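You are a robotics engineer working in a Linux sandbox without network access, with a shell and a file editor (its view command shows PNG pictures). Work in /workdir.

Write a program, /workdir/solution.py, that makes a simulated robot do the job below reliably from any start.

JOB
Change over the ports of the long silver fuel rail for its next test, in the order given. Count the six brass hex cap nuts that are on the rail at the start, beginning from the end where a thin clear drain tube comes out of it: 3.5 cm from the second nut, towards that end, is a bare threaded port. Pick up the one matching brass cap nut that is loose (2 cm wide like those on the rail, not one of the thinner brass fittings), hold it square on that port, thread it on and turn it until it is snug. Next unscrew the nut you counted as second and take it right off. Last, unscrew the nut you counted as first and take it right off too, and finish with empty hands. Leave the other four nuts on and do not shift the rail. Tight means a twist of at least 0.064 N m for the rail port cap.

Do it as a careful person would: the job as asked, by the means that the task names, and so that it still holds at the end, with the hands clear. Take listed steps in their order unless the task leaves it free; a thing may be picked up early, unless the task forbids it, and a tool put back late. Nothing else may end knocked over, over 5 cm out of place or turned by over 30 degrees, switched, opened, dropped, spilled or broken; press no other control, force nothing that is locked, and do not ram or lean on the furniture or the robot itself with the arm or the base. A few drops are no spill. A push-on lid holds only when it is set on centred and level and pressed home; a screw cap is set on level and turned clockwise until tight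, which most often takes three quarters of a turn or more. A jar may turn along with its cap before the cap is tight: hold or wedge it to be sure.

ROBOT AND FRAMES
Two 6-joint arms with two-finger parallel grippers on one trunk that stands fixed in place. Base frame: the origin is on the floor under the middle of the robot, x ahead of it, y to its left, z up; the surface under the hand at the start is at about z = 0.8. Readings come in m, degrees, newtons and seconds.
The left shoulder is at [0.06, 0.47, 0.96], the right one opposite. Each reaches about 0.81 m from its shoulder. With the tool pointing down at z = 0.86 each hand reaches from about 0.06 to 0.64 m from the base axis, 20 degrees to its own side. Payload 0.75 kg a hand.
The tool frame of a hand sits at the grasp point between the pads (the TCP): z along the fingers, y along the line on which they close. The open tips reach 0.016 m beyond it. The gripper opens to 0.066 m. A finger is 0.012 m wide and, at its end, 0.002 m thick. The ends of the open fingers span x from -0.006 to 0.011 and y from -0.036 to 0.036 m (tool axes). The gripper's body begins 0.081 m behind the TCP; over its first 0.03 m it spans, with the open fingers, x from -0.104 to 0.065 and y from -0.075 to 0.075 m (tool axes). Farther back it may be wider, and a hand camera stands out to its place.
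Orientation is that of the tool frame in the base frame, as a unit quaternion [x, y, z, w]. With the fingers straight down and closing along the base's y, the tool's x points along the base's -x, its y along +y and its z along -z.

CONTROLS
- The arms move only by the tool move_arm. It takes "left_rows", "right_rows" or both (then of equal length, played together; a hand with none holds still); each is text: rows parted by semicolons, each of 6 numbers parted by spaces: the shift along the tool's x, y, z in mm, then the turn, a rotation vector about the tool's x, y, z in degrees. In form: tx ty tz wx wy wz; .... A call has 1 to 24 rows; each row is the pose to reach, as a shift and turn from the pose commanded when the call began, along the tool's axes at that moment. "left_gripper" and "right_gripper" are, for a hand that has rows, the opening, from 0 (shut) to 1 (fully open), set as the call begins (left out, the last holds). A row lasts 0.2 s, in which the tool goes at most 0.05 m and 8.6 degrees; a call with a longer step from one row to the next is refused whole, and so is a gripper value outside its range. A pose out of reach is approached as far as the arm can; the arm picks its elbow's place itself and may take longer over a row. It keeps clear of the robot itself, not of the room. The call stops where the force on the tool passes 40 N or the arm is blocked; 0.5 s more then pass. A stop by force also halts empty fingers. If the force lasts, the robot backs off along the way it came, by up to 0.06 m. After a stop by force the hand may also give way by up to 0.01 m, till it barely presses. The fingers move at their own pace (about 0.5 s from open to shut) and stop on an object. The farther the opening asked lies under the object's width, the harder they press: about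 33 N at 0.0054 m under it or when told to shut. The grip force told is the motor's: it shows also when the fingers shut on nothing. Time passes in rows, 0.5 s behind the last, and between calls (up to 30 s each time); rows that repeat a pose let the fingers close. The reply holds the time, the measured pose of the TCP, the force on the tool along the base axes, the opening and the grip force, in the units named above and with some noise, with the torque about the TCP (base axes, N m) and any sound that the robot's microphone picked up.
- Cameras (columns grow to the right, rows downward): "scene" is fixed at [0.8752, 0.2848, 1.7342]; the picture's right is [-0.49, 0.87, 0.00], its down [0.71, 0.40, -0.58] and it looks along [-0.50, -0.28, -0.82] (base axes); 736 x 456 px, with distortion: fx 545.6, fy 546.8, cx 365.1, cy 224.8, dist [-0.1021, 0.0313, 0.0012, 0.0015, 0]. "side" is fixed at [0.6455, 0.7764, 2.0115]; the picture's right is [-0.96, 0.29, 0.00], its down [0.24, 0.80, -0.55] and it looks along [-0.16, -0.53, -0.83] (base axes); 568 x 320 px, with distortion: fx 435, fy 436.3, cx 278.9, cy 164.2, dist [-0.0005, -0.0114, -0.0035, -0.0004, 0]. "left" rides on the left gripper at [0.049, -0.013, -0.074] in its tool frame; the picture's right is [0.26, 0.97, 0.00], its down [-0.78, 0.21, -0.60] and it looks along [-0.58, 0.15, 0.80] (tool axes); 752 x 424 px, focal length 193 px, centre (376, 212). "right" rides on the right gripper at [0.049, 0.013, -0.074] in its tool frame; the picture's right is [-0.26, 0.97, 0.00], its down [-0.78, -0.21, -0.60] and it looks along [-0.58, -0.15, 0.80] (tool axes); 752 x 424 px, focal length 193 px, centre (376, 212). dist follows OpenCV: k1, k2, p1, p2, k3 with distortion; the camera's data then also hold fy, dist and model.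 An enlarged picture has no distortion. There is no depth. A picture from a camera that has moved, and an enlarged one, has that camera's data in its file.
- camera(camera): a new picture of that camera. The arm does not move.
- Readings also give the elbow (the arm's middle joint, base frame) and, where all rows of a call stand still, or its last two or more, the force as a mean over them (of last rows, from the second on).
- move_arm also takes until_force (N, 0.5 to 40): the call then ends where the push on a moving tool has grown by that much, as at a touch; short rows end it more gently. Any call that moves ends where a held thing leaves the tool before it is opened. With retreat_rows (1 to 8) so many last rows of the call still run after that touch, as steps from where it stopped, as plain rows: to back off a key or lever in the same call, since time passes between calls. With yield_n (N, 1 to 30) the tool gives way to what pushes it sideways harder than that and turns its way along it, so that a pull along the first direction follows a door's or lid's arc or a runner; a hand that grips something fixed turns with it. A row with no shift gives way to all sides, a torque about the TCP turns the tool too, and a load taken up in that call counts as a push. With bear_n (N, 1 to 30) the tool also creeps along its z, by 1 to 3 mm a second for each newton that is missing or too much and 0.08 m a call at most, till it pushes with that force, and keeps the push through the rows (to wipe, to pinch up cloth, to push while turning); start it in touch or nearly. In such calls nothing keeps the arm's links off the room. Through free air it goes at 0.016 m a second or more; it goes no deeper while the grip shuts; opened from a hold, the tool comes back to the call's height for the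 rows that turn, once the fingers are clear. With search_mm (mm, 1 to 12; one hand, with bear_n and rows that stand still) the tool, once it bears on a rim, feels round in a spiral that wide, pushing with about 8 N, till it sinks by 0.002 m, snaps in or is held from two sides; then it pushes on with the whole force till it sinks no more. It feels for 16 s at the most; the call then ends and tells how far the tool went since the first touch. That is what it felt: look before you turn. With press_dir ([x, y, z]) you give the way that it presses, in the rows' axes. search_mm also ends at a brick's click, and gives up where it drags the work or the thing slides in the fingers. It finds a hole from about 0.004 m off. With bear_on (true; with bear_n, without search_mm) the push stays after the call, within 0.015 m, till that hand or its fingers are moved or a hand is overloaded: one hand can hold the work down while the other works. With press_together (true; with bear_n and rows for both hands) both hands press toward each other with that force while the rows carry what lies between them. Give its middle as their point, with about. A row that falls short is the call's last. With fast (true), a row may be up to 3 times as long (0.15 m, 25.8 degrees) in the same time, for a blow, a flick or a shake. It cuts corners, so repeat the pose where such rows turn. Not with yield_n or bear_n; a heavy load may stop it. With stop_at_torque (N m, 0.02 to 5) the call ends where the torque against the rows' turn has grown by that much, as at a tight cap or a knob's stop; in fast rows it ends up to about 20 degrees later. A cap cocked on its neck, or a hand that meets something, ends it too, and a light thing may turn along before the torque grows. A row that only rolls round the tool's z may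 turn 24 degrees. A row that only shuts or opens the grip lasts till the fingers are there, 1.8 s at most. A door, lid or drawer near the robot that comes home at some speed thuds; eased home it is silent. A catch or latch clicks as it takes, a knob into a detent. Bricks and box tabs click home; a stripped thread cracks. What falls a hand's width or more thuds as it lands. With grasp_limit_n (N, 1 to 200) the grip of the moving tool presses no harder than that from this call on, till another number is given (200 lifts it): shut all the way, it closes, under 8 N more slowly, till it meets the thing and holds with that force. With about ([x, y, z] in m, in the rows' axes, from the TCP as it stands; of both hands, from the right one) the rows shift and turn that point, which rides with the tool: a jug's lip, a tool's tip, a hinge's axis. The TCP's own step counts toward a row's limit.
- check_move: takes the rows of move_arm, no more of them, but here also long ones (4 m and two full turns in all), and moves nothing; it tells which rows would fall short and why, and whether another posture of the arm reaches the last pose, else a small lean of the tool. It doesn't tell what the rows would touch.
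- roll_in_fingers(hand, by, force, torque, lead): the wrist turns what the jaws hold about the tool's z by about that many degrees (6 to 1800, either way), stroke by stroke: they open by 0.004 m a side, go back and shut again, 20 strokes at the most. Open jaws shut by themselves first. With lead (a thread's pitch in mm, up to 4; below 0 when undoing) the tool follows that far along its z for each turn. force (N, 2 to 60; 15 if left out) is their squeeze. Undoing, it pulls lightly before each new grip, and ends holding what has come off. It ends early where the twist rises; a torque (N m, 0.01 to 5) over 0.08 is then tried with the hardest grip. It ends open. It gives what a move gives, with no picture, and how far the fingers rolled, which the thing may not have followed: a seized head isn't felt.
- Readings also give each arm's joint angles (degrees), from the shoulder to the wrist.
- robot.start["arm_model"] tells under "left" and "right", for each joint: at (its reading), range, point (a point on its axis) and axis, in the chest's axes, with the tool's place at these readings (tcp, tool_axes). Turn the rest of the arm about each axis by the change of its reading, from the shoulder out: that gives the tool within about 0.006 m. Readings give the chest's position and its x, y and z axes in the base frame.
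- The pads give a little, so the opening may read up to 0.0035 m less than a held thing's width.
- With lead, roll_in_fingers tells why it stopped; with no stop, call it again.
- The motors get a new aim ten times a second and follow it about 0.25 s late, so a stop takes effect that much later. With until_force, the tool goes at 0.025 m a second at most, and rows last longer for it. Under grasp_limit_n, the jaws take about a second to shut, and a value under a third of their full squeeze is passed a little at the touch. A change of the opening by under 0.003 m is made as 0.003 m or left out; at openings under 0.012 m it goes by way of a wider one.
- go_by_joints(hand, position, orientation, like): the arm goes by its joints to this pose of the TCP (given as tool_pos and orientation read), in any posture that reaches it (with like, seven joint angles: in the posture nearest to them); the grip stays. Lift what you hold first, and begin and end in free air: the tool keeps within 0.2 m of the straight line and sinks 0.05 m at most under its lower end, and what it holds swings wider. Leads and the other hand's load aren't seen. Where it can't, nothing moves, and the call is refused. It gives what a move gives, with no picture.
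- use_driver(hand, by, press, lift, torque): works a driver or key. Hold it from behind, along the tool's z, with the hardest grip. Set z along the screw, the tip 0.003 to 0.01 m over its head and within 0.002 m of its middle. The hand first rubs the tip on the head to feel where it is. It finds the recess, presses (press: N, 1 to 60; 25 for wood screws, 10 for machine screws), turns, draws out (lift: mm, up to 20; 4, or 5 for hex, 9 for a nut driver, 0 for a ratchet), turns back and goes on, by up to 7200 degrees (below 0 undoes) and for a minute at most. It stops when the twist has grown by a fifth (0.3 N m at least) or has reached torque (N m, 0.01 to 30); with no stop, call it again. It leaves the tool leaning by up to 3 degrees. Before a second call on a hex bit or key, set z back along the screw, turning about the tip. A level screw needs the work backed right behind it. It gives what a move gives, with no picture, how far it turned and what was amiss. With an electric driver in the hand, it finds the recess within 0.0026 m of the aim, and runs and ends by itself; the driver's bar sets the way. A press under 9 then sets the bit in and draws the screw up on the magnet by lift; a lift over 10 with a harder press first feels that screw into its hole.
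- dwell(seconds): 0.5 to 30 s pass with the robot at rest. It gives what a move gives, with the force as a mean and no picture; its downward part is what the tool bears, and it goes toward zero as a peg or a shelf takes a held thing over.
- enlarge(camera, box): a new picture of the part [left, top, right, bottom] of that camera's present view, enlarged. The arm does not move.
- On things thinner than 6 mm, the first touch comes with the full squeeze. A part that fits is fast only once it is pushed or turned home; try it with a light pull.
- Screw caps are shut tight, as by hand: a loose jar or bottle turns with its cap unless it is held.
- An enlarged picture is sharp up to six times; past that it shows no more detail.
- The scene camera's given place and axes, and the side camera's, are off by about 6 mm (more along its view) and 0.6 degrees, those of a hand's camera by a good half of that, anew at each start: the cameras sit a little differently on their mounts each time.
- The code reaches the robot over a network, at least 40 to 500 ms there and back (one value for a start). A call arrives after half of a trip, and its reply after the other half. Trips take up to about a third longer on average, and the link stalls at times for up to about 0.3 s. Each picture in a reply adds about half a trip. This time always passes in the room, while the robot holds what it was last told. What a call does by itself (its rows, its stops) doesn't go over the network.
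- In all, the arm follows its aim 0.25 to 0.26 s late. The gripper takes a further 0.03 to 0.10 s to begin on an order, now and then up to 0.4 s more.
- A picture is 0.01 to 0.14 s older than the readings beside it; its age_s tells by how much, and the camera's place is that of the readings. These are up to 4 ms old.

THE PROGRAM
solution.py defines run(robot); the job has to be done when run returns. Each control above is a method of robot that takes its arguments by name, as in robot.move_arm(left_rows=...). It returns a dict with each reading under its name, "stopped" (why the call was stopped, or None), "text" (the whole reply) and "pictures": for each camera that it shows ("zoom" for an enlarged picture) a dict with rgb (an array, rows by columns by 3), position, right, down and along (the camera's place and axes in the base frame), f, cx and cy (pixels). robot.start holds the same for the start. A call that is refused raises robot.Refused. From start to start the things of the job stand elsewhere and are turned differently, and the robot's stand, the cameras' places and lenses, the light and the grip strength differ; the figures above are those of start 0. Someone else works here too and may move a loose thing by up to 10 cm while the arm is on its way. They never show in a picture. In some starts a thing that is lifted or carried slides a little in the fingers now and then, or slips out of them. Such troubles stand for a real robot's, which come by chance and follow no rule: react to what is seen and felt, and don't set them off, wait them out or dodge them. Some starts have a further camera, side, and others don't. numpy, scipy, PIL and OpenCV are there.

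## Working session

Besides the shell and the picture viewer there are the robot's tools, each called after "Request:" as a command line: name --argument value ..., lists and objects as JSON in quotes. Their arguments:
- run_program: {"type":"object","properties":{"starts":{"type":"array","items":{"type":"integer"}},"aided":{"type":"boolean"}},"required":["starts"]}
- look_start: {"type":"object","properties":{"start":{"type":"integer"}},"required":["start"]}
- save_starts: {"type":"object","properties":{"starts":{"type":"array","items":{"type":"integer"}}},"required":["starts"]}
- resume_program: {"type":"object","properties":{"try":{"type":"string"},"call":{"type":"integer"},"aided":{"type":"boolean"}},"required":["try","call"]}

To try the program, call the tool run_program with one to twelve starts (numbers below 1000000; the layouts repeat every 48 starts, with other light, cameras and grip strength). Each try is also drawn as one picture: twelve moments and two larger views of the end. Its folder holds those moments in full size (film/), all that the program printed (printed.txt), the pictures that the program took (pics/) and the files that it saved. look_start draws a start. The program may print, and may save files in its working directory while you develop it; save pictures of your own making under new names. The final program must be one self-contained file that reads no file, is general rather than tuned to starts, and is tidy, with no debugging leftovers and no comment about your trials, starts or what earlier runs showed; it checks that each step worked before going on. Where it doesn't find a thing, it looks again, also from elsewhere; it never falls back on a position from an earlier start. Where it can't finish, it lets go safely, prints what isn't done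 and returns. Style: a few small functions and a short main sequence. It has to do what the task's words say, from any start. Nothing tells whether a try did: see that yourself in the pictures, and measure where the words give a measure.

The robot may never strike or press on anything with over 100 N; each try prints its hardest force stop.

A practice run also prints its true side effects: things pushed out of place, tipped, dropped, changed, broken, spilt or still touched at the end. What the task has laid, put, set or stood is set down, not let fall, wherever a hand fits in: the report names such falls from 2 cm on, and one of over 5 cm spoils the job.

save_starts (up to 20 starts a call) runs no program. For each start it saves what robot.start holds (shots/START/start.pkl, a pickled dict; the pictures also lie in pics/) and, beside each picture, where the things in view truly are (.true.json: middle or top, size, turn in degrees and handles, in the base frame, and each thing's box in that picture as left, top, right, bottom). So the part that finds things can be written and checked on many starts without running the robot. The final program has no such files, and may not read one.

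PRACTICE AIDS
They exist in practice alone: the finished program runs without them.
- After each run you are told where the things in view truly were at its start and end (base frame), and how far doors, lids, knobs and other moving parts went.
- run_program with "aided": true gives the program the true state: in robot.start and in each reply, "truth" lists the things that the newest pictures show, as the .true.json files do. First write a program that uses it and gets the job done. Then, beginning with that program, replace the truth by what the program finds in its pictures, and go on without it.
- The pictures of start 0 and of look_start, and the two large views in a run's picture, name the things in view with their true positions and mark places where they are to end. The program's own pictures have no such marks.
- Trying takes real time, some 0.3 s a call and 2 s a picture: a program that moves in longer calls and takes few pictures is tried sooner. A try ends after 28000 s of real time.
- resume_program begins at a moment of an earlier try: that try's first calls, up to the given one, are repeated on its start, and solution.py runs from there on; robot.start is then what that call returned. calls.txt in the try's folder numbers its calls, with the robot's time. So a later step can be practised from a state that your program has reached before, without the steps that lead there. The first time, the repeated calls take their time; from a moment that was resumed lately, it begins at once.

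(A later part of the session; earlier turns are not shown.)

Request:
run_program --starts '[166,167,168,169,170,171,172,173,174,175,176,179]'

```text
start 166: the program ran to its end; ended at 546 s after 410 calls; force stops 0; side effects: none; picture: runs/044_start166/film.png
truly, at the start (base frame, m): fuel rail assembly middle [0.526, 0.084, 0.844], turned 180.0 degrees; rail port cap middle [0.443, 0.201, 0.879], turned 180.0 degrees; rail port cap middle [0.446, -0.129, 0.879], turned 180.0 degrees; rail port cap middle [0.442, 0.238, 0.879], turned 180.0 degrees; rail drain tube middle [0.275, -0.237, 0.833]; rail port cap middle [0.35, 0.0, 0.811], turned -90.0 degrees; rail port cap middle [0.444, 0.053, 0.879], turned 180.0 degrees; rail port cap middle [0.441, 0.315, 0.879], turned 180.0 degrees; rail port cap middle [0.441, 0.351, 0.879], turned 180.0 degrees; holder drain tube middle [0.503, 0.117, 0.845]
truly, at the end (base frame, m): fuel rail assembly middle [0.526, 0.084, 0.844], turned 180.0 degrees; rail port cap middle [0.441, 0.351, 0.879], turned 180.0 degrees; rail port cap middle [0.441, 0.315, 0.879], turned 180.0 degrees; rail port cap middle [0.442, 0.238, 0.879], turned 180.0 degrees; rail drain tube middle [0.275, -0.237, 0.833]; rail port cap middle [0.443, 0.201, 0.879], turned 180.0 degrees; socket latch button middle [0.65, -0.515, 0.883], slid to -0.0 (shut 0.0, open 0.004); rail port cap middle [0.521, -0.233, 0.811], turned -150.0 degrees; test key middle [0.658, -0.639, 0.863], slid to -0.0 (shut 0.0, open 0.002); crocodile clip middle [0.685, 0.527, 0.804], turned -90.0 degrees; power key middle [0.658, -0.694, 0.863], slid to -0.0 (shut 0.0, open 0.002); clip jaw lever middle [0.685, 0.54, 0.804], turned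 to -0.0 degrees (shut 0.0, open 26.0); holder drain tube middle [0.503, 0.117, 0.845]; two-clip lead middle [0.705, 0.427, 0.802]; two-clip lead middle [0.711, 0.425, 0.803]; clip jaw lever middle [0.72, 0.546, 0.804], turned to -0.0 degrees (shut 0.0, open 26.0)
truly, parts that move: clip jaw lever turns from 0 (shut) to 26 (open) degrees: -0 at the start, -0 to -0 on the way, -0 at the end; clip jaw lever turns from 0 (shut) to 26 (open) degrees: -0 at the start, -0 to -0 on the way, -0 at the end; socket latch button slides from 0 (shut) to 4 (open) mm: -0 at the start, -0 to -0 on the way, -0 at the end; test key slides from 0 (shut) to 2 (open) mm: -0 at the start, -0 to -0 on the way, -0 at the end; power key slides from 0 (shut) to 2 (open) mm: -0 at the start, -0 to -0 on the way, -0 at the end; clip jaw lever turns from 0 (shut) to 26 (open) degrees: -0 at the start, -0 to -0 on the way, -0 at the end
The cap nut came tight after 736 degrees.
Done: cap the bare port tightly.
Done: take off the second nut.
Done: take off the first nut.
Done: empty the hands.

start 167: the program ran to its end; ended at 521 s after 394 calls; force stops 0; side effects: none; picture: runs/044_start167/film.png
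truly, at the start (base frame, m): fuel rail assembly middle [0.535, 0.066, 0.844], turned -180.0 degrees; rail port cap middle [0.455, -0.147, 0.879], turned -180.0 degrees; rail drain tube middle [0.297, -0.272, 0.815]; rail port cap middle [0.35, 0.0, 0.811], turned -90.0 degrees; rail port cap middle [0.451, 0.183, 0.879], turned -180.0 degrees; rail port cap middle [0.453, 0.035, 0.879], turned -180.0 degrees; rail port cap middle [0.451, 0.219, 0.879], turned -180.0 degrees; rail port cap middle [0.45, 0.296, 0.879], turned -180.0 degrees; holder drain tube middle [0.512, 0.099, 0.845]; rail port cap middle [0.449, 0.332, 0.879], turned -180.0 degrees
truly, at the end (base frame, m): fuel rail assembly middle [0.535, 0.066, 0.844], turned -180.0 degrees; rail port cap middle [0.449, 0.332, 0.879], turned -180.0 degrees; rail port cap middle [0.45, 0.296, 0.879], turned -180.0 degrees; rail drain tube middle [0.297, -0.272, 0.815]; rail port cap middle [0.451, 0.219, 0.879], turned -180.0 degrees; socket latch button middle [0.65, -0.515, 0.883], slid to -0.0 (shut 0.0, open 0.004); rail port cap middle [0.451, 0.183, 0.879], turned -180.0 degrees; rail port cap middle [0.551, -0.235, 0.811], turned -154.0 degrees; crocodile clip middle [0.685, 0.527, 0.804], turned -90.0 degrees; clip jaw lever middle [0.685, 0.54, 0.804], turned to -0.0 degrees (shut 0.0, open 26.0); two-clip lead middle [0.705, 0.427, 0.802]; two-clip lead middle [0.711, 0.425, 0.803]; clip jaw lever middle [0.72, 0.546, 0.804], turned to -0.0 degrees (shut 0.0, open 26.0); holder drain tube middle [0.512, 0.099, 0.845]
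truly, parts that move: clip jaw lever turns from 0 (shut) to 26 (open) degrees: -0 at the start, -0 to -0 on the way, -0 at the end; clip jaw lever turns from 0 (shut) to 26 (open) degrees: -0 at the start, -0 to -0 on the way, -0 at the end; socket latch button slides from 0 (shut) to 4 (open) mm: -0 at the start, -0 to -0 on the way, -0 at the end; test key slides from 0 (shut) to 2 (open) mm: -0 at the start, -0 to -0 on the way, -0 at the end; ohm key slides from 0 (shut) to 2 (open) mm: -0 at the start, -0 to -0 on the way, -0 at the end; clip jaw lever turns from 0 (shut) to 26 (open) degrees: -0 at the start, -0 to -0 on the way, -0 at the end
The cap nut came tight after 735 degrees.
Done: cap the bare port tightly.
Done: take off the second nut.
Done: take off the first nut.
Done: empty the hands.

start 168: the program ran to its end; ended at 536 s after 379 calls; force stops 0; side effects: none; picture: runs/044_start168/film.png
truly, at the start (base frame, m): fuel rail assembly middle [0.515, 0.059, 0.844], turned -178.0 degrees; rail port cap middle [0.428, 0.174, 0.879], turned -178.0 degrees; rail port cap middle [0.441, -0.156, 0.879], turned -178.0 degrees; rail port cap middle [0.434, 0.026, 0.879], turned -178.0 degrees; rail port cap middle [0.427, 0.21, 0.879], turned -178.0 degrees; rail drain tube middle [0.272, -0.259, 0.834]; holder drain tube middle [0.491, 0.091, 0.845]; rail port cap middle [0.424, 0.287, 0.879], turned -178.0 degrees; rail port cap middle [0.35, 0.0, 0.811], turned -90.0 degrees; rail port cap middle [0.423, 0.323, 0.879], turned -178.0 degrees
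truly, at the end (base frame, m): fuel rail assembly middle [0.515, 0.059, 0.844], turned -178.0 degrees; rail port cap middle [0.423, 0.323, 0.879], turned -178.0 degrees; rail port cap middle [0.424, 0.287, 0.879], turned -178.0 degrees; rail drain tube middle [0.272, -0.259, 0.834]; rail port cap middle [0.427, 0.21, 0.879], turned -178.0 degrees; socket latch button middle [0.65, -0.515, 0.883], slid to -0.0 (shut 0.0, open 0.004); rail port cap middle [0.428, 0.174, 0.879], turned -178.0 degrees; rail port cap middle [0.554, -0.193, 0.811], turned -150.0 degrees; crocodile clip middle [0.685, 0.527, 0.804], turned -90.0 degrees; clip jaw lever middle [0.685, 0.54, 0.804], turned to -0.0 degrees (shut 0.0, open 26.0); two-clip lead middle [0.705, 0.427, 0.802]; two-clip lead middle [0.711, 0.425, 0.803]; holder drain tube middle [0.491, 0.091, 0.845]; clip jaw lever middle [0.72, 0.546, 0.804], turned to -0.0 degrees (shut 0.0, open 26.0)
truly, parts that move: clip jaw lever turns from 0 (shut) to 26 (open) degrees: -0 at the start, -0 to -0 on the way, -0 at the end; clip jaw lever turns from 0 (shut) to 26 (open) degrees: -0 at the start, -0 to -0 on the way, -0 at the end; socket latch button slides from 0 (shut) to 4 (open) mm: -0 at the start, -0 to -0 on the way, -0 at the end; test key slides from 0 (shut) to 2 (open) mm: -0 at the start, -0 to -0 on the way, -0 at the end; power key slides from 0 (shut) to 2 (open) mm: -0 at the start, -0 to -0 on the way, -0 at the end; ohm key slides from 0 (shut) to 2 (open) mm: -0 at the start, -0 to -0 on the way, -0 at the end; clip jaw lever turns from 0 (shut) to 26 (open) degrees: -0 at the start, -0 to -0 on the way, -0 at the end
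The cap nut came tight after 734 degrees.
Done: cap the bare port tightly.
Done: take off the second nut.
Done: take off the first nut.
Done: empty the hands.

start 169: the program ran to its end; ended at 625 s after 354 calls; force stops 0; side effects: none; picture: runs/044_start169/film.png
truly, at the start (base frame, m): fuel rail assembly middle [0.57, 0.096, 0.844], turned -179.0 degrees; rail port cap middle [0.484, 0.212, 0.879], turned -179.0 degrees; rail port cap middle [0.495, -0.118, 0.879], turned -179.0 degrees; rail drain tube middle [0.331, -0.229, 0.807]; rail port cap middle [0.482, 0.248, 0.879], turned -179.0 degrees; rail port cap middle [0.489, 0.063, 0.879], turned -179.0 degrees; rail port cap middle [0.48, 0.325, 0.879], turned -179.0 degrees; rail port cap middle [0.4, 0.0, 0.811], turned -90.0 degrees; holder drain tube middle [0.546, 0.128, 0.845]; rail port cap middle [0.479, 0.361, 0.879], turned -179.0 degrees
truly, at the end (base frame, m): fuel rail assembly middle [0.57, 0.096, 0.844], turned -179.0 degrees; rail port cap middle [0.479, 0.361, 0.879], turned -179.0 degrees; rail port cap middle [0.48, 0.324, 0.879], turned -179.0 degrees; rail port cap middle [0.482, 0.248, 0.879], turned -179.0 degrees; rail port cap middle [0.484, 0.211, 0.879], turned -179.0 degrees; rail drain tube middle [0.331, -0.229, 0.807]; socket latch button middle [0.7, -0.515, 0.883], slid to -0.0 (shut 0.0, open 0.004); rail port cap middle [0.566, -0.217, 0.811], turned 168.0 degrees; rail port cap middle [0.627, 0.257, 0.811], turned -108.0 degrees; test key middle [0.708, -0.639, 0.863], slid to -0.0 (shut 0.0, open 0.002); holder drain tube middle [0.546, 0.128, 0.845]
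truly, parts that move: socket latch button slides from 0 (shut) to 4 (open) mm: -0 at the start, -0 to -0 on the way, -0 at the end; test key slides from 0 (shut) to 2 (open) mm: -0 at the start, -0 to -0 on the way, -0 at the end
The cap nut came tight after 736 degrees.
Done: cap the bare port tightly.
Done: take off the second nut.
Done: take off the first nut.
Done: empty the hands.

start 170: the program ran to its end; ended at 480 s after 328 calls; force stops 0; side effects: none; picture: runs/044_start170/film.png
truly, at the start (base frame, m): fuel rail assembly middle [0.459, 0.192, 0.844], turned 178.0 degrees; rail port cap middle [0.373, -0.019, 0.879], turned 178.0 degrees; rail port cap middle [0.379, 0.348, 0.879], turned 178.0 degrees; rail port cap middle [0.379, 0.312, 0.879], turned 178.0 degrees; rail drain tube middle [0.2, -0.129, 0.842]; rail port cap middle [0.38, 0.425, 0.879], turned 178.0 degrees; rail port cap middle [0.3, 0.05, 0.811], turned -90.0 degrees; rail port cap middle [0.381, 0.461, 0.879], turned 178.0 degrees; rail port cap middle [0.376, 0.163, 0.879], turned 178.0 degrees; holder drain tube middle [0.437, 0.225, 0.845]; two-clip lead housing middle [0.651, 0.366, 0.808], turned -179.0 degrees; two-clip lead middle [0.655, 0.477, 0.802]; A15 lead housing middle [0.688, 0.372, 0.808], turned -180.0 degrees; two-clip lead middle [0.661, 0.475, 0.803]
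truly, at the end (base frame, m): fuel rail assembly middle [0.459, 0.192, 0.844], turned 178.0 degrees; rail port cap middle [0.381, 0.461, 0.879], turned 178.0 degrees; rail port cap middle [0.38, 0.425, 0.879], turned 178.0 degrees; rail port cap middle [0.379, 0.348, 0.879], turned 178.0 degrees; rail port cap middle [0.379, 0.312, 0.879], turned 178.0 degrees; socket latch button middle [0.6, -0.465, 0.883], slid to -0.0 (shut 0.0, open 0.004); rail port cap middle [0.505, 0.364, 0.811], turned -98.0 degrees; holder drain tube middle [0.437, 0.225, 0.845]; test key middle [0.608, -0.589, 0.863], slid to -0.0 (shut 0.0, open 0.002); power key middle [0.608, -0.644, 0.863], slid to -0.0 (shut 0.0, open 0.002); rail port cap middle [0.376, 0.129, 0.879], turned -105.0 degrees; ohm key middle [0.657, -0.618, 0.863], slid to -0.0 (shut 0.0, open 0.002); crocodile clip middle [0.635, 0.577, 0.804], turned -90.0 degrees; two-clip lead middle [0.655, 0.477, 0.802]; clip jaw lever middle [0.635, 0.59, 0.804], turned to -0.0 degrees (shut 0.0, open 26.0); two-clip lead middle [0.661, 0.475, 0.803]
truly, parts that move: clip jaw lever turns from 0 (shut) to 26 (open) degrees: -0 at the start, -0 to -0 on the way, -0 at the end; clip jaw lever turns from 0 (shut) to 26 (open) degrees: -0 at the start, -0 to -0 on the way, -0 at the end; socket latch button slides from 0 (shut) to 4 (open) mm: -0 at the start, -0 to -0 on the way, -0 at the end; test key slides from 0 (shut) to 2 (open) mm: -0 at the start, -0 to -0 on the way, -0 at the end; power key slides from 0 (shut) to 2 (open) mm: -0 at the start, -0 to -0 on the way, -0 at the end; ohm key slides from 0 (shut) to 2 (open) mm: -0 at the start, -0 to -0 on the way, -0 at the end; clip jaw lever turns from 0 (shut) to 26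 (open) degrees: -0 at the start, -0 to -0 on the way, -0 at the end
The cap nut came tight after 735 degrees.
Done: cap the bare port tightly.
Done: take off the second nut.
Done: take off the first nut.
Done: empty the hands.

start 171: the program ran to its end; ended at 597 s after 450 calls; force stops 0; side effects: none; picture: runs/044_start171/film.png
truly, at the start (base frame, m): fuel rail assembly middle [0.455, -0.056, 0.844], turned -1.0 degrees; rail port cap middle [0.537, 0.156, 0.879], turned -1.0 degrees; rail port cap middle [0.3, -0.05, 0.811], turned -90.0 degrees; holder drain tube middle [0.477, -0.089, 0.845]; rail port cap middle [0.537, -0.174, 0.879], turned -1.0 degrees; rail port cap middle [0.537, -0.026, 0.879], turned -1.0 degrees; rail port cap middle [0.537, -0.21, 0.879], turned -1.0 degrees; rail port cap middle [0.538, -0.287, 0.879], turned -1.0 degrees; rail port cap middle [0.538, -0.324, 0.879], turned -1.0 degrees; two-clip lead housing middle [0.651, 0.266, 0.808], turned -179.0 degrees; A15 lead housing middle [0.688, 0.272, 0.808], turned -180.0 degrees; rail drain tube middle [0.707, 0.229, 0.819]; two-clip lead middle [0.654, 0.377, 0.802]; small centring ring middle [0.684, 0.071, 0.807], turned -90.0 degrees; two-clip lead middle [0.661, 0.375, 0.803]; drilled centring ring middle [0.689, -0.145, 0.807], turned -90.0 degrees
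truly, at the end (base frame, m): fuel rail assembly middle [0.455, -0.056, 0.844], turned -1.0 degrees; rail port cap middle [0.538, -0.324, 0.879], turned -1.0 degrees; rail port cap middle [0.538, -0.287, 0.879], turned -1.0 degrees; socket latch button middle [0.6, -0.565, 0.883], slid to -0.0 (shut 0.0, open 0.004); rail port cap middle [0.432, 0.242, 0.811], turned 28.0 degrees; rail port cap middle [0.537, -0.211, 0.879], turned -1.0 degrees; crocodile clip middle [0.635, 0.477, 0.804], turned -90.0 degrees; clip jaw lever middle [0.635, 0.49, 0.804], turned to -0.0 degrees (shut 0.0, open 26.0); test key middle [0.608, -0.689, 0.863], slid to -0.0 (shut 0.0, open 0.002); rail port cap middle [0.537, -0.174, 0.879], turned -1.0 degrees; two-clip lead middle [0.654, 0.377, 0.802]; clip jaw lever middle [0.67, 0.496, 0.804], turned to -0.0 degrees (shut 0.0, open 26.0); two-clip lead middle [0.661, 0.375, 0.803]; crocodile clip middle [0.676, 0.487, 0.804], turned -90.0 degrees; A15 big round plug middle [0.694, 0.464, 0.809], turned 5.0 degrees; power key middle [0.608, -0.744, 0.863], slid to -0.0 (shut 0.0, open 0.002)
truly, parts that move: clip jaw lever turns from 0 (shut) to 26 (open) degrees: -0 at the start, -0 to -0 on the way, -0 at the end; clip jaw lever turns from 0 (shut) to 26 (open) degrees: -0 at the start, -0 to -0 on the way, -0 at the end; socket latch button slides from 0 (shut) to 4 (open) mm: -0 at the start, -0 to -0 on the way, -0 at the end; test key slides from 0 (shut) to 2 (open) mm: -0 at the start, -0 to -0 on the way, -0 at the end; power key slides from 0 (shut) to 2 (open) mm: -0 at the start, -0 to -0 on the way, -0 at the end; ohm key slides from 0 (shut) to 2 (open) mm: -0 at the start, -0 to -0 on the way, -0 at the end; clip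 jaw lever turns from 0 (shut) to 26 (open) degrees: -0 at the start, -0 to -0 on the way, -0 at the end
The cap nut came tight after 735 degrees.
Done: cap the bare port tightly.
Done: take off the second nut.
Done: take off the first nut.
Done: empty the hands.

start 172: the program ran to its end; ended at 574 s after 500 calls; force stops 0; side effects: none; picture: runs/044_start172/film.png
truly, at the start (base frame, m): fuel rail assembly middle [0.498, -0.061, 0.844], turned 0.0 degrees; rail port cap middle [0.35, -0.1, 0.811], turned -90.0 degrees; holder drain tube middle [0.521, -0.094, 0.845]; rail port cap middle [0.579, 0.151, 0.879], turned 0.0 degrees; rail port cap middle [0.581, -0.179, 0.879], turned 0.0 degrees; rail port cap middle [0.58, -0.03, 0.879], turned 0.0 degrees; rail port cap middle [0.581, -0.215, 0.879], turned 0.0 degrees; rail port cap middle [0.582, -0.292, 0.879], turned 0.0 degrees; rail port cap middle [0.582, -0.328, 0.879], turned 0.0 degrees
truly, at the end (base frame, m): fuel rail assembly middle [0.498, -0.061, 0.844], turned 0.0 degrees; rail port cap middle [0.582, -0.328, 0.879], turned 0.0 degrees; rail port cap middle [0.582, -0.292, 0.879], turned 0.0 degrees; rail port cap middle [0.467, 0.21, 0.811], turned -33.0 degrees; socket latch button middle [0.65, -0.615, 0.883], slid to -0.0 (shut 0.0, open 0.004); rail port cap middle [0.581, -0.215, 0.879], turned 0.0 degrees; rail port cap middle [0.581, -0.179, 0.879], turned 0.0 degrees; clip jaw lever middle [0.685, 0.44, 0.804], turned to -0.0 degrees (shut 0.0, open 26.0); crocodile clip middle [0.685, 0.427, 0.804], turned -90.0 degrees; clip jaw lever middle [0.72, 0.446, 0.804], turned to -0.0 degrees (shut 0.0, open 26.0); rail port cap middle [0.402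, 0.092, 0.811], turned -4.0 degrees; crocodile clip middle [0.726, 0.437, 0.804], turned -90.0 degrees; two-clip lead middle [0.704, 0.327, 0.802]
truly, parts that move: clip jaw lever turns from 0 (shut) to 26 (open) degrees: -0 at the start, -0 to -0 on the way, -0 at the end; clip jaw lever turns from 0 (shut) to 26 (open) degrees: -0 at the start, -0 to -0 on the way, -0 at the end; socket latch button slides from 0 (shut) to 4 (open) mm: -0 at the start, -0 to -0 on the way, -0 at the end; test key slides from 0 (shut) to 2 (open) mm: -0 at the start, -0 to -0 on the way, -0 at the end; clip jaw lever turns from 0 (shut) to 26 (open) degrees: -0 at the start, -0 to -0 on the way, -0 at the end
The cap nut came tight after 733 degrees.
Done: cap the bare port tightly.
Done: take off the second nut.
Done: take off the first nut.
Done: empty the hands.

start 173: the program ran to its end; ended at 620 s after 491 calls; force stops 0; side effects: none; picture: runs/044_start173/film.png
truly, at the start (base frame, m): fuel rail assembly middle [0.466, 0.036, 0.844], turned -2.0 degrees; rail port cap middle [0.3, -0.05, 0.811], turned -90.0 degrees; rail port cap middle [0.546, -0.084, 0.879], turned -2.0 degrees; rail port cap middle [0.546, -0.12, 0.879], turned -2.0 degrees; holder drain tube middle [0.488, 0.003, 0.845]; rail port cap middle [0.544, -0.197, 0.879], turned -2.0 degrees; rail port cap middle [0.544, -0.233, 0.879], turned -2.0 degrees; rail port cap middle [0.549, 0.065, 0.879], turned -2.0 degrees; rail port cap middle [0.552, 0.246, 0.879], turned -2.0 degrees; large centring ring middle [0.683, -0.032, 0.807], turned -90.0 degrees; drilled centring ring middle [0.689, -0.145, 0.807], turned -90.0 degrees; small centring ring middle [0.684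, 0.071, 0.807], turned -90.0 degrees
truly, at the end (base frame, m): fuel rail assembly middle [0.466, 0.036, 0.844], turned -2.0 degrees; socket latch button middle [0.6, -0.565, 0.883], slid to -0.0 (shut 0.0, open 0.004); rail port cap middle [0.417, 0.259, 0.811], turned 1.0 degrees; rail port cap middle [0.544, -0.233, 0.879], turned -2.0 degrees; rail port cap middle [0.355, 0.182, 0.811], turned 14.0 degrees; crocodile clip middle [0.635, 0.477, 0.804], turned -90.0 degrees; clip jaw lever middle [0.635, 0.49, 0.804], turned to -0.0 degrees (shut 0.0, open 26.0); rail port cap middle [0.544, -0.197, 0.879], turned -2.0 degrees; test key middle [0.608, -0.689, 0.863], slid to -0.0 (shut 0.0, open 0.002); two-clip lead middle [0.654, 0.377, 0.802]; clip jaw lever middle [0.67, 0.496, 0.804], turned to -0.0 degrees (shut 0.0, open 26.0); two-clip lead middle [0.661, 0.375, 0.803]; crocodile clip middle [0.676, 0.487, 0.804], turned -90.0 degrees; A15 big round plug middle [0.694, 0.464, 0.809], turned 5.0 degrees; A15 unit injector lead middle [0.695, 0.372, 0.804]; two-clip lead housing middle [0.651, 0.266, 0.808], turned -179.0 degrees
truly, parts that move: clip jaw lever turns from 0 (shut) to 26 (open) degrees: -0 at the start, -0 to -0 on the way, -0 at the end; clip jaw lever turns from 0 (shut) to 26 (open) degrees: -0 at the start, -0 to -0 on the way, -0 at the end; socket latch button slides from 0 (shut) to 4 (open) mm: -0 at the start, -0 to -0 on the way, -0 at the end; ohm key slides from 0 (shut) to 2 (open) mm: -0 at the start, -0 to -0 on the way, -0 at the end; clip jaw lever turns from 0 (shut) to 26 (open) degrees: -0 at the start, -0 to -0 on the way, -0 at the end; test key slides from 0 (shut) to 2 (open) mm: -0 at the start, -0 to -0 on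 the way, -0 at the end
The cap nut came tight after 736 degrees.
Done: cap the bare port tightly.
Done: take off the second nut.
Done: take off the first nut.
Done: empty the hands.

start 174: the program ran to its end; ended at 621 s after 433 calls; force stops 0; side effects: none; picture: runs/044_start174/film.png
truly, at the start (base frame, m): fuel rail assembly middle [0.583, 0.056, 0.844], turned -179.0 degrees; rail port cap middle [0.498, 0.172, 0.879], turned -179.0 degrees; rail port cap middle [0.506, -0.158, 0.879], turned -179.0 degrees; rail port cap middle [0.4, 0.05, 0.811], turned -90.0 degrees; rail port cap middle [0.497, 0.208, 0.879], turned -179.0 degrees; rail port cap middle [0.501, 0.024, 0.879], turned -179.0 degrees; rail drain tube middle [0.34, -0.267, 0.811]; rail port cap middle [0.495, 0.285, 0.879], turned -179.0 degrees; holder drain tube middle [0.56, 0.088, 0.845]; rail port cap middle [0.494, 0.322, 0.879], turned -179.0 degrees
truly, at the end (base frame, m): fuel rail assembly middle [0.583, 0.056, 0.844], turned -179.0 degrees; rail port cap middle [0.494, 0.322, 0.879], turned -179.0 degrees; rail port cap middle [0.495, 0.285, 0.879], turned -179.0 degrees; rail drain tube middle [0.34, -0.267, 0.811]; rail port cap middle [0.497, 0.208, 0.879], turned -179.0 degrees; rail port cap middle [0.498, 0.172, 0.879], turned -179.0 degrees; socket latch button middle [0.7, -0.465, 0.883], slid to -0.0 (shut 0.0, open 0.004); rail port cap middle [0.583, -0.263, 0.811], turned -161.0 degrees; test key middle [0.708, -0.589, 0.863], slid to -0.0 (shut 0.0, open 0.002); power key middle [0.708, -0.644, 0.863], slid to -0.0 (shut 0.0, open 0.002)
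truly, parts that move: socket latch button slides from 0 (shut) to 4 (open) mm: -0 at the start, -0 to -0 on the way, -0 at the end; test key slides from 0 (shut) to 2 (open) mm: -0 at the start, -0 to -0 on the way, -0 at the end; ohm key slides from 0 (shut) to 2 (open) mm: -0 at the start, -0 to -0 on the way, -0 at the end; power key slides from 0 (shut) to 2 (open) mm: -0 at the start, -0 to -0 on the way, -0 at the end
The cap nut came tight after 735 degrees.
Done: cap the bare port tightly.
Done: take off the second nut.
Done: take off the first nut.
Done: empty the hands.

start 175: the program ran to its end; ended at 513 s after 326 calls; force stops 0; side effects: none; picture: runs/044_start175/film.png
truly, at the start (base frame, m): fuel rail assembly middle [0.491, 0.131, 0.844], turned 179.0 degrees; rail port cap middle [0.406, -0.08, 0.879], turned 179.0 degrees; rail drain tube middle [0.238, -0.204, 0.838]; rail port cap middle [0.41, 0.25, 0.879], turned 179.0 degrees; rail port cap middle [0.41, 0.286, 0.879], turned 179.0 degrees; rail port cap middle [0.408, 0.102, 0.879], turned 179.0 degrees; rail port cap middle [0.3, 0.05, 0.811], turned -90.0 degrees; rail port cap middle [0.411, 0.363, 0.879], turned 179.0 degrees; holder drain tube middle [0.469, 0.164, 0.845]; rail port cap middle [0.412, 0.4, 0.879], turned 179.0 degrees; drilled centring ring middle [0.689, -0.045, 0.807], turned -90.0 degrees
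truly, at the end (base frame, m): fuel rail assembly middle [0.491, 0.131, 0.844], turned 179.0 degrees; rail port cap middle [0.412, 0.4, 0.879], turned 179.0 degrees; rail port cap middle [0.411, 0.363, 0.879], turned 179.0 degrees; rail port cap middle [0.41, 0.286, 0.879], turned 179.0 degrees; rail port cap middle [0.41, 0.25, 0.879], turned 179.0 degrees; socket latch button middle [0.6, -0.465, 0.883], slid to -0.0 (shut 0.0, open 0.004); test key middle [0.608, -0.589, 0.863], slid to -0.0 (shut 0.0, open 0.002); rail port cap middle [0.534, 0.302, 0.811], turned -106.0 degrees; rail drain tube middle [0.238, -0.204, 0.838]; ohm key middle [0.657, -0.618, 0.863], slid to -0.0 (shut 0.0, open 0.002); holder drain tube middle [0.469, 0.164, 0.845]; crocodile clip middle [0.635, 0.577, 0.804], turned -90.0 degrees; two-clip lead middle [0.654, 0.477, 0.802]; clip jaw lever middle [0.635, 0.59, 0.804], turned to -0.0 degrees (shut 0.0, open 26.0); two-clip lead middle [0.661, 0.475, 0.803]; two-clip lead housing middle [0.651, 0.366, 0.808], turned -179.0 degrees
truly, parts that move: clip jaw lever turns from 0 (shut) to 26 (open) degrees: -0 at the start, -0 to -0 on the way, -0 at the end; clip jaw lever turns from 0 (shut) to 26 (open) degrees: -0 at the start, -0 to -0 on the way, -0 at the end; clip jaw lever turns from 0 (shut) to 26 (open) degrees: -0 at the start, -0 to -0 on the way, -0 at the end; socket latch button slides from 0 (shut) to 4 (open) mm: -0 at the start, -0 to -0 on the way, -0 at the end; test key slides from 0 (shut) to 2 (open) mm: -0 at the start, -0 to -0 on the way, -0 at the end; power key slides from 0 (shut) to 2 (open) mm: -0 at the start, -0 to -0 on the way, -0 at the end; ohm key slides from 0 (shut) to 2 (open) mm: -0 at the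 start, -0 to -0 on the way, -0 at the end
The cap nut came tight after 720 degrees.
Done: cap the bare port tightly.
Done: take off the second nut.
Done: take off the first nut.
Done: empty the hands.

start 176: the program ran to its end; ended at 523 s after 338 calls; force stops 0; side effects: none; picture: runs/044_start176/film.png
truly, at the start (base frame, m): fuel rail assembly middle [0.536, 0.13, 0.844], turned 179.0 degrees; rail port cap middle [0.453, -0.082, 0.879], turned 179.0 degrees; rail drain tube middle [0.294, -0.205, 0.814]; rail port cap middle [0.454, 0.1, 0.879], turned 179.0 degrees; rail port cap middle [0.454, 0.249, 0.879], turned 179.0 degrees; rail port cap middle [0.35, 0.0, 0.811], turned -90.0 degrees; rail port cap middle [0.454, 0.285, 0.879], turned 179.0 degrees; holder drain tube middle [0.514, 0.163, 0.845]; rail port cap middle [0.454, 0.362, 0.879], turned 179.0 degrees; rail port cap middle [0.454, 0.398, 0.879], turned 179.0 degrees
truly, at the end (base frame, m): fuel rail assembly middle [0.536, 0.13, 0.844], turned 179.0 degrees; rail port cap middle [0.454, 0.398, 0.879], turned 179.0 degrees; rail port cap middle [0.454, 0.362, 0.879], turned 179.0 degrees; rail port cap middle [0.454, 0.285, 0.879], turned 179.0 degrees; rail port cap middle [0.454, 0.248, 0.879], turned 179.0 degrees; socket latch button middle [0.65, -0.515, 0.883], slid to -0.0 (shut 0.0, open 0.004); rail drain tube middle [0.294, -0.205, 0.814]; rail port cap middle [0.581, 0.292, 0.811], turned -106.0 degrees; test key middle [0.658, -0.639, 0.863], slid to -0.0 (shut 0.0, open 0.002); holder drain tube middle [0.514, 0.163, 0.845]; crocodile clip middle [0.685, 0.527, 0.804], turned -90.0 degrees; rail port cap middle [0.534, -0.171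, 0.811], turned -148.0 degrees; clip jaw lever middle [0.685, 0.54, 0.804], turned to -0.0 degrees (shut 0.0, open 26.0); power key middle [0.658, -0.694, 0.863], slid to -0.0 (shut 0.0, open 0.002); two-clip lead middle [0.705, 0.427, 0.802]; two-clip lead middle [0.711, 0.425, 0.803]
truly, parts that move: clip jaw lever turns from 0 (shut) to 26 (open) degrees: -0 at the start, -0 to -0 on the way, -0 at the end; clip jaw lever turns from 0 (shut) to 26 (open) degrees: -0 at the start, -0 to -0 on the way, -0 at the end; socket latch button slides from 0 (shut) to 4 (open) mm: -0 at the start, -0 to -0 on the way, -0 at the end; test key slides from 0 (shut) to 2 (open) mm: -0 at the start, -0 to -0 on the way, -0 at the end; clip jaw lever turns from 0 (shut) to 26 (open) degrees: -0 at the start, -0 to -0 on the way, -0 at the end; power key slides from 0 (shut) to 2 (open) mm: -0 at the start, -0 to -0 on the way, -0 at the end; ohm key slides from 0 (shut) to 2 (open) mm: -0 at the start, -0 to -0 on the way, -0 at the end
The cap nut came tight after 756 degrees.
Done: cap the bare port tightly.
Done: take off the second nut.
Done: take off the first nut.
Done: empty the hands.

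start 179: the program ran to its end; ended at 510 s after 341 calls; force stops 0; side effects: none; picture: runs/044_start179/film.png
truly, at the start (base frame, m): fuel rail assembly middle [0.494, 0.1, 0.844], turned 180.0 degrees; rail port cap middle [0.412, 0.069, 0.879], turned 180.0 degrees; rail port cap middle [0.413, -0.112, 0.879], turned 180.0 degrees; rail port cap middle [0.411, 0.218, 0.879], turned 180.0 degrees; rail port cap middle [0.411, 0.254, 0.879], turned 180.0 degrees; rail drain tube middle [0.242, -0.221, 0.838]; holder drain tube middle [0.471, 0.133, 0.845]; rail port cap middle [0.35, -0.05, 0.811], turned -90.0 degrees; rail port cap middle [0.41, 0.331, 0.879], turned 180.0 degrees; rail port cap middle [0.41, 0.367, 0.879], turned 180.0 degrees
truly, at the end (base frame, m): fuel rail assembly middle [0.494, 0.1, 0.844], turned 180.0 degrees; rail port cap middle [0.41, 0.367, 0.879], turned 180.0 degrees; rail port cap middle [0.41, 0.331, 0.879], turned 180.0 degrees; rail port cap middle [0.411, 0.254, 0.879], turned 180.0 degrees; rail port cap middle [0.411, 0.218, 0.879], turned 180.0 degrees; rail drain tube middle [0.242, -0.221, 0.838]; socket latch button middle [0.65, -0.565, 0.883], slid to -0.0 (shut 0.0, open 0.004); rail port cap middle [0.535, 0.287, 0.811], turned -109.0 degrees; rail port cap middle [0.524, -0.179, 0.811], turned -147.0 degrees; holder drain tube middle [0.471, 0.133, 0.845]; crocodile clip middle [0.685, 0.477, 0.804], turned -90.0 degrees; clip jaw lever middle [0.685, 0.49, 0.804], turned to -0.0 degrees (shut 0.0, open 26.0); two-clip lead middle [0.705, 0.377, 0.802]; clip jaw lever middle [0.72, 0.496, 0.804], turned to -0.0 degrees (shut 0.0, open 26.0); two-clip lead middle [0.711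, 0.375, 0.803]; crocodile clip middle [0.726, 0.487, 0.804], turned -90.0 degrees
truly, parts that move: clip jaw lever turns from 0 (shut) to 26 (open) degrees: -0 at the start, -0 to -0 on the way, -0 at the end; clip jaw lever turns from 0 (shut) to 26 (open) degrees: -0 at the start, -0 to -0 on the way, -0 at the end; socket latch button slides from 0 (shut) to 4 (open) mm: -0 at the start, -0 to -0 on the way, -0 at the end; test key slides from 0 (shut) to 2 (open) mm: -0 at the start, -0 to -0 on the way, -0 at the end; power key slides from 0 (shut) to 2 (open) mm: -0 at the start, -0 to -0 on the way, -0 at the end; clip jaw lever turns from 0 (shut) to 26 (open) degrees: -0 at the start, -0 to -0 on the way, -0 at the end
The cap nut came tight after 720 degrees.
Done: cap the bare port tightly.
Done: take off the second nut.
Done: take off the first nut.
Done: empty the hands.
```

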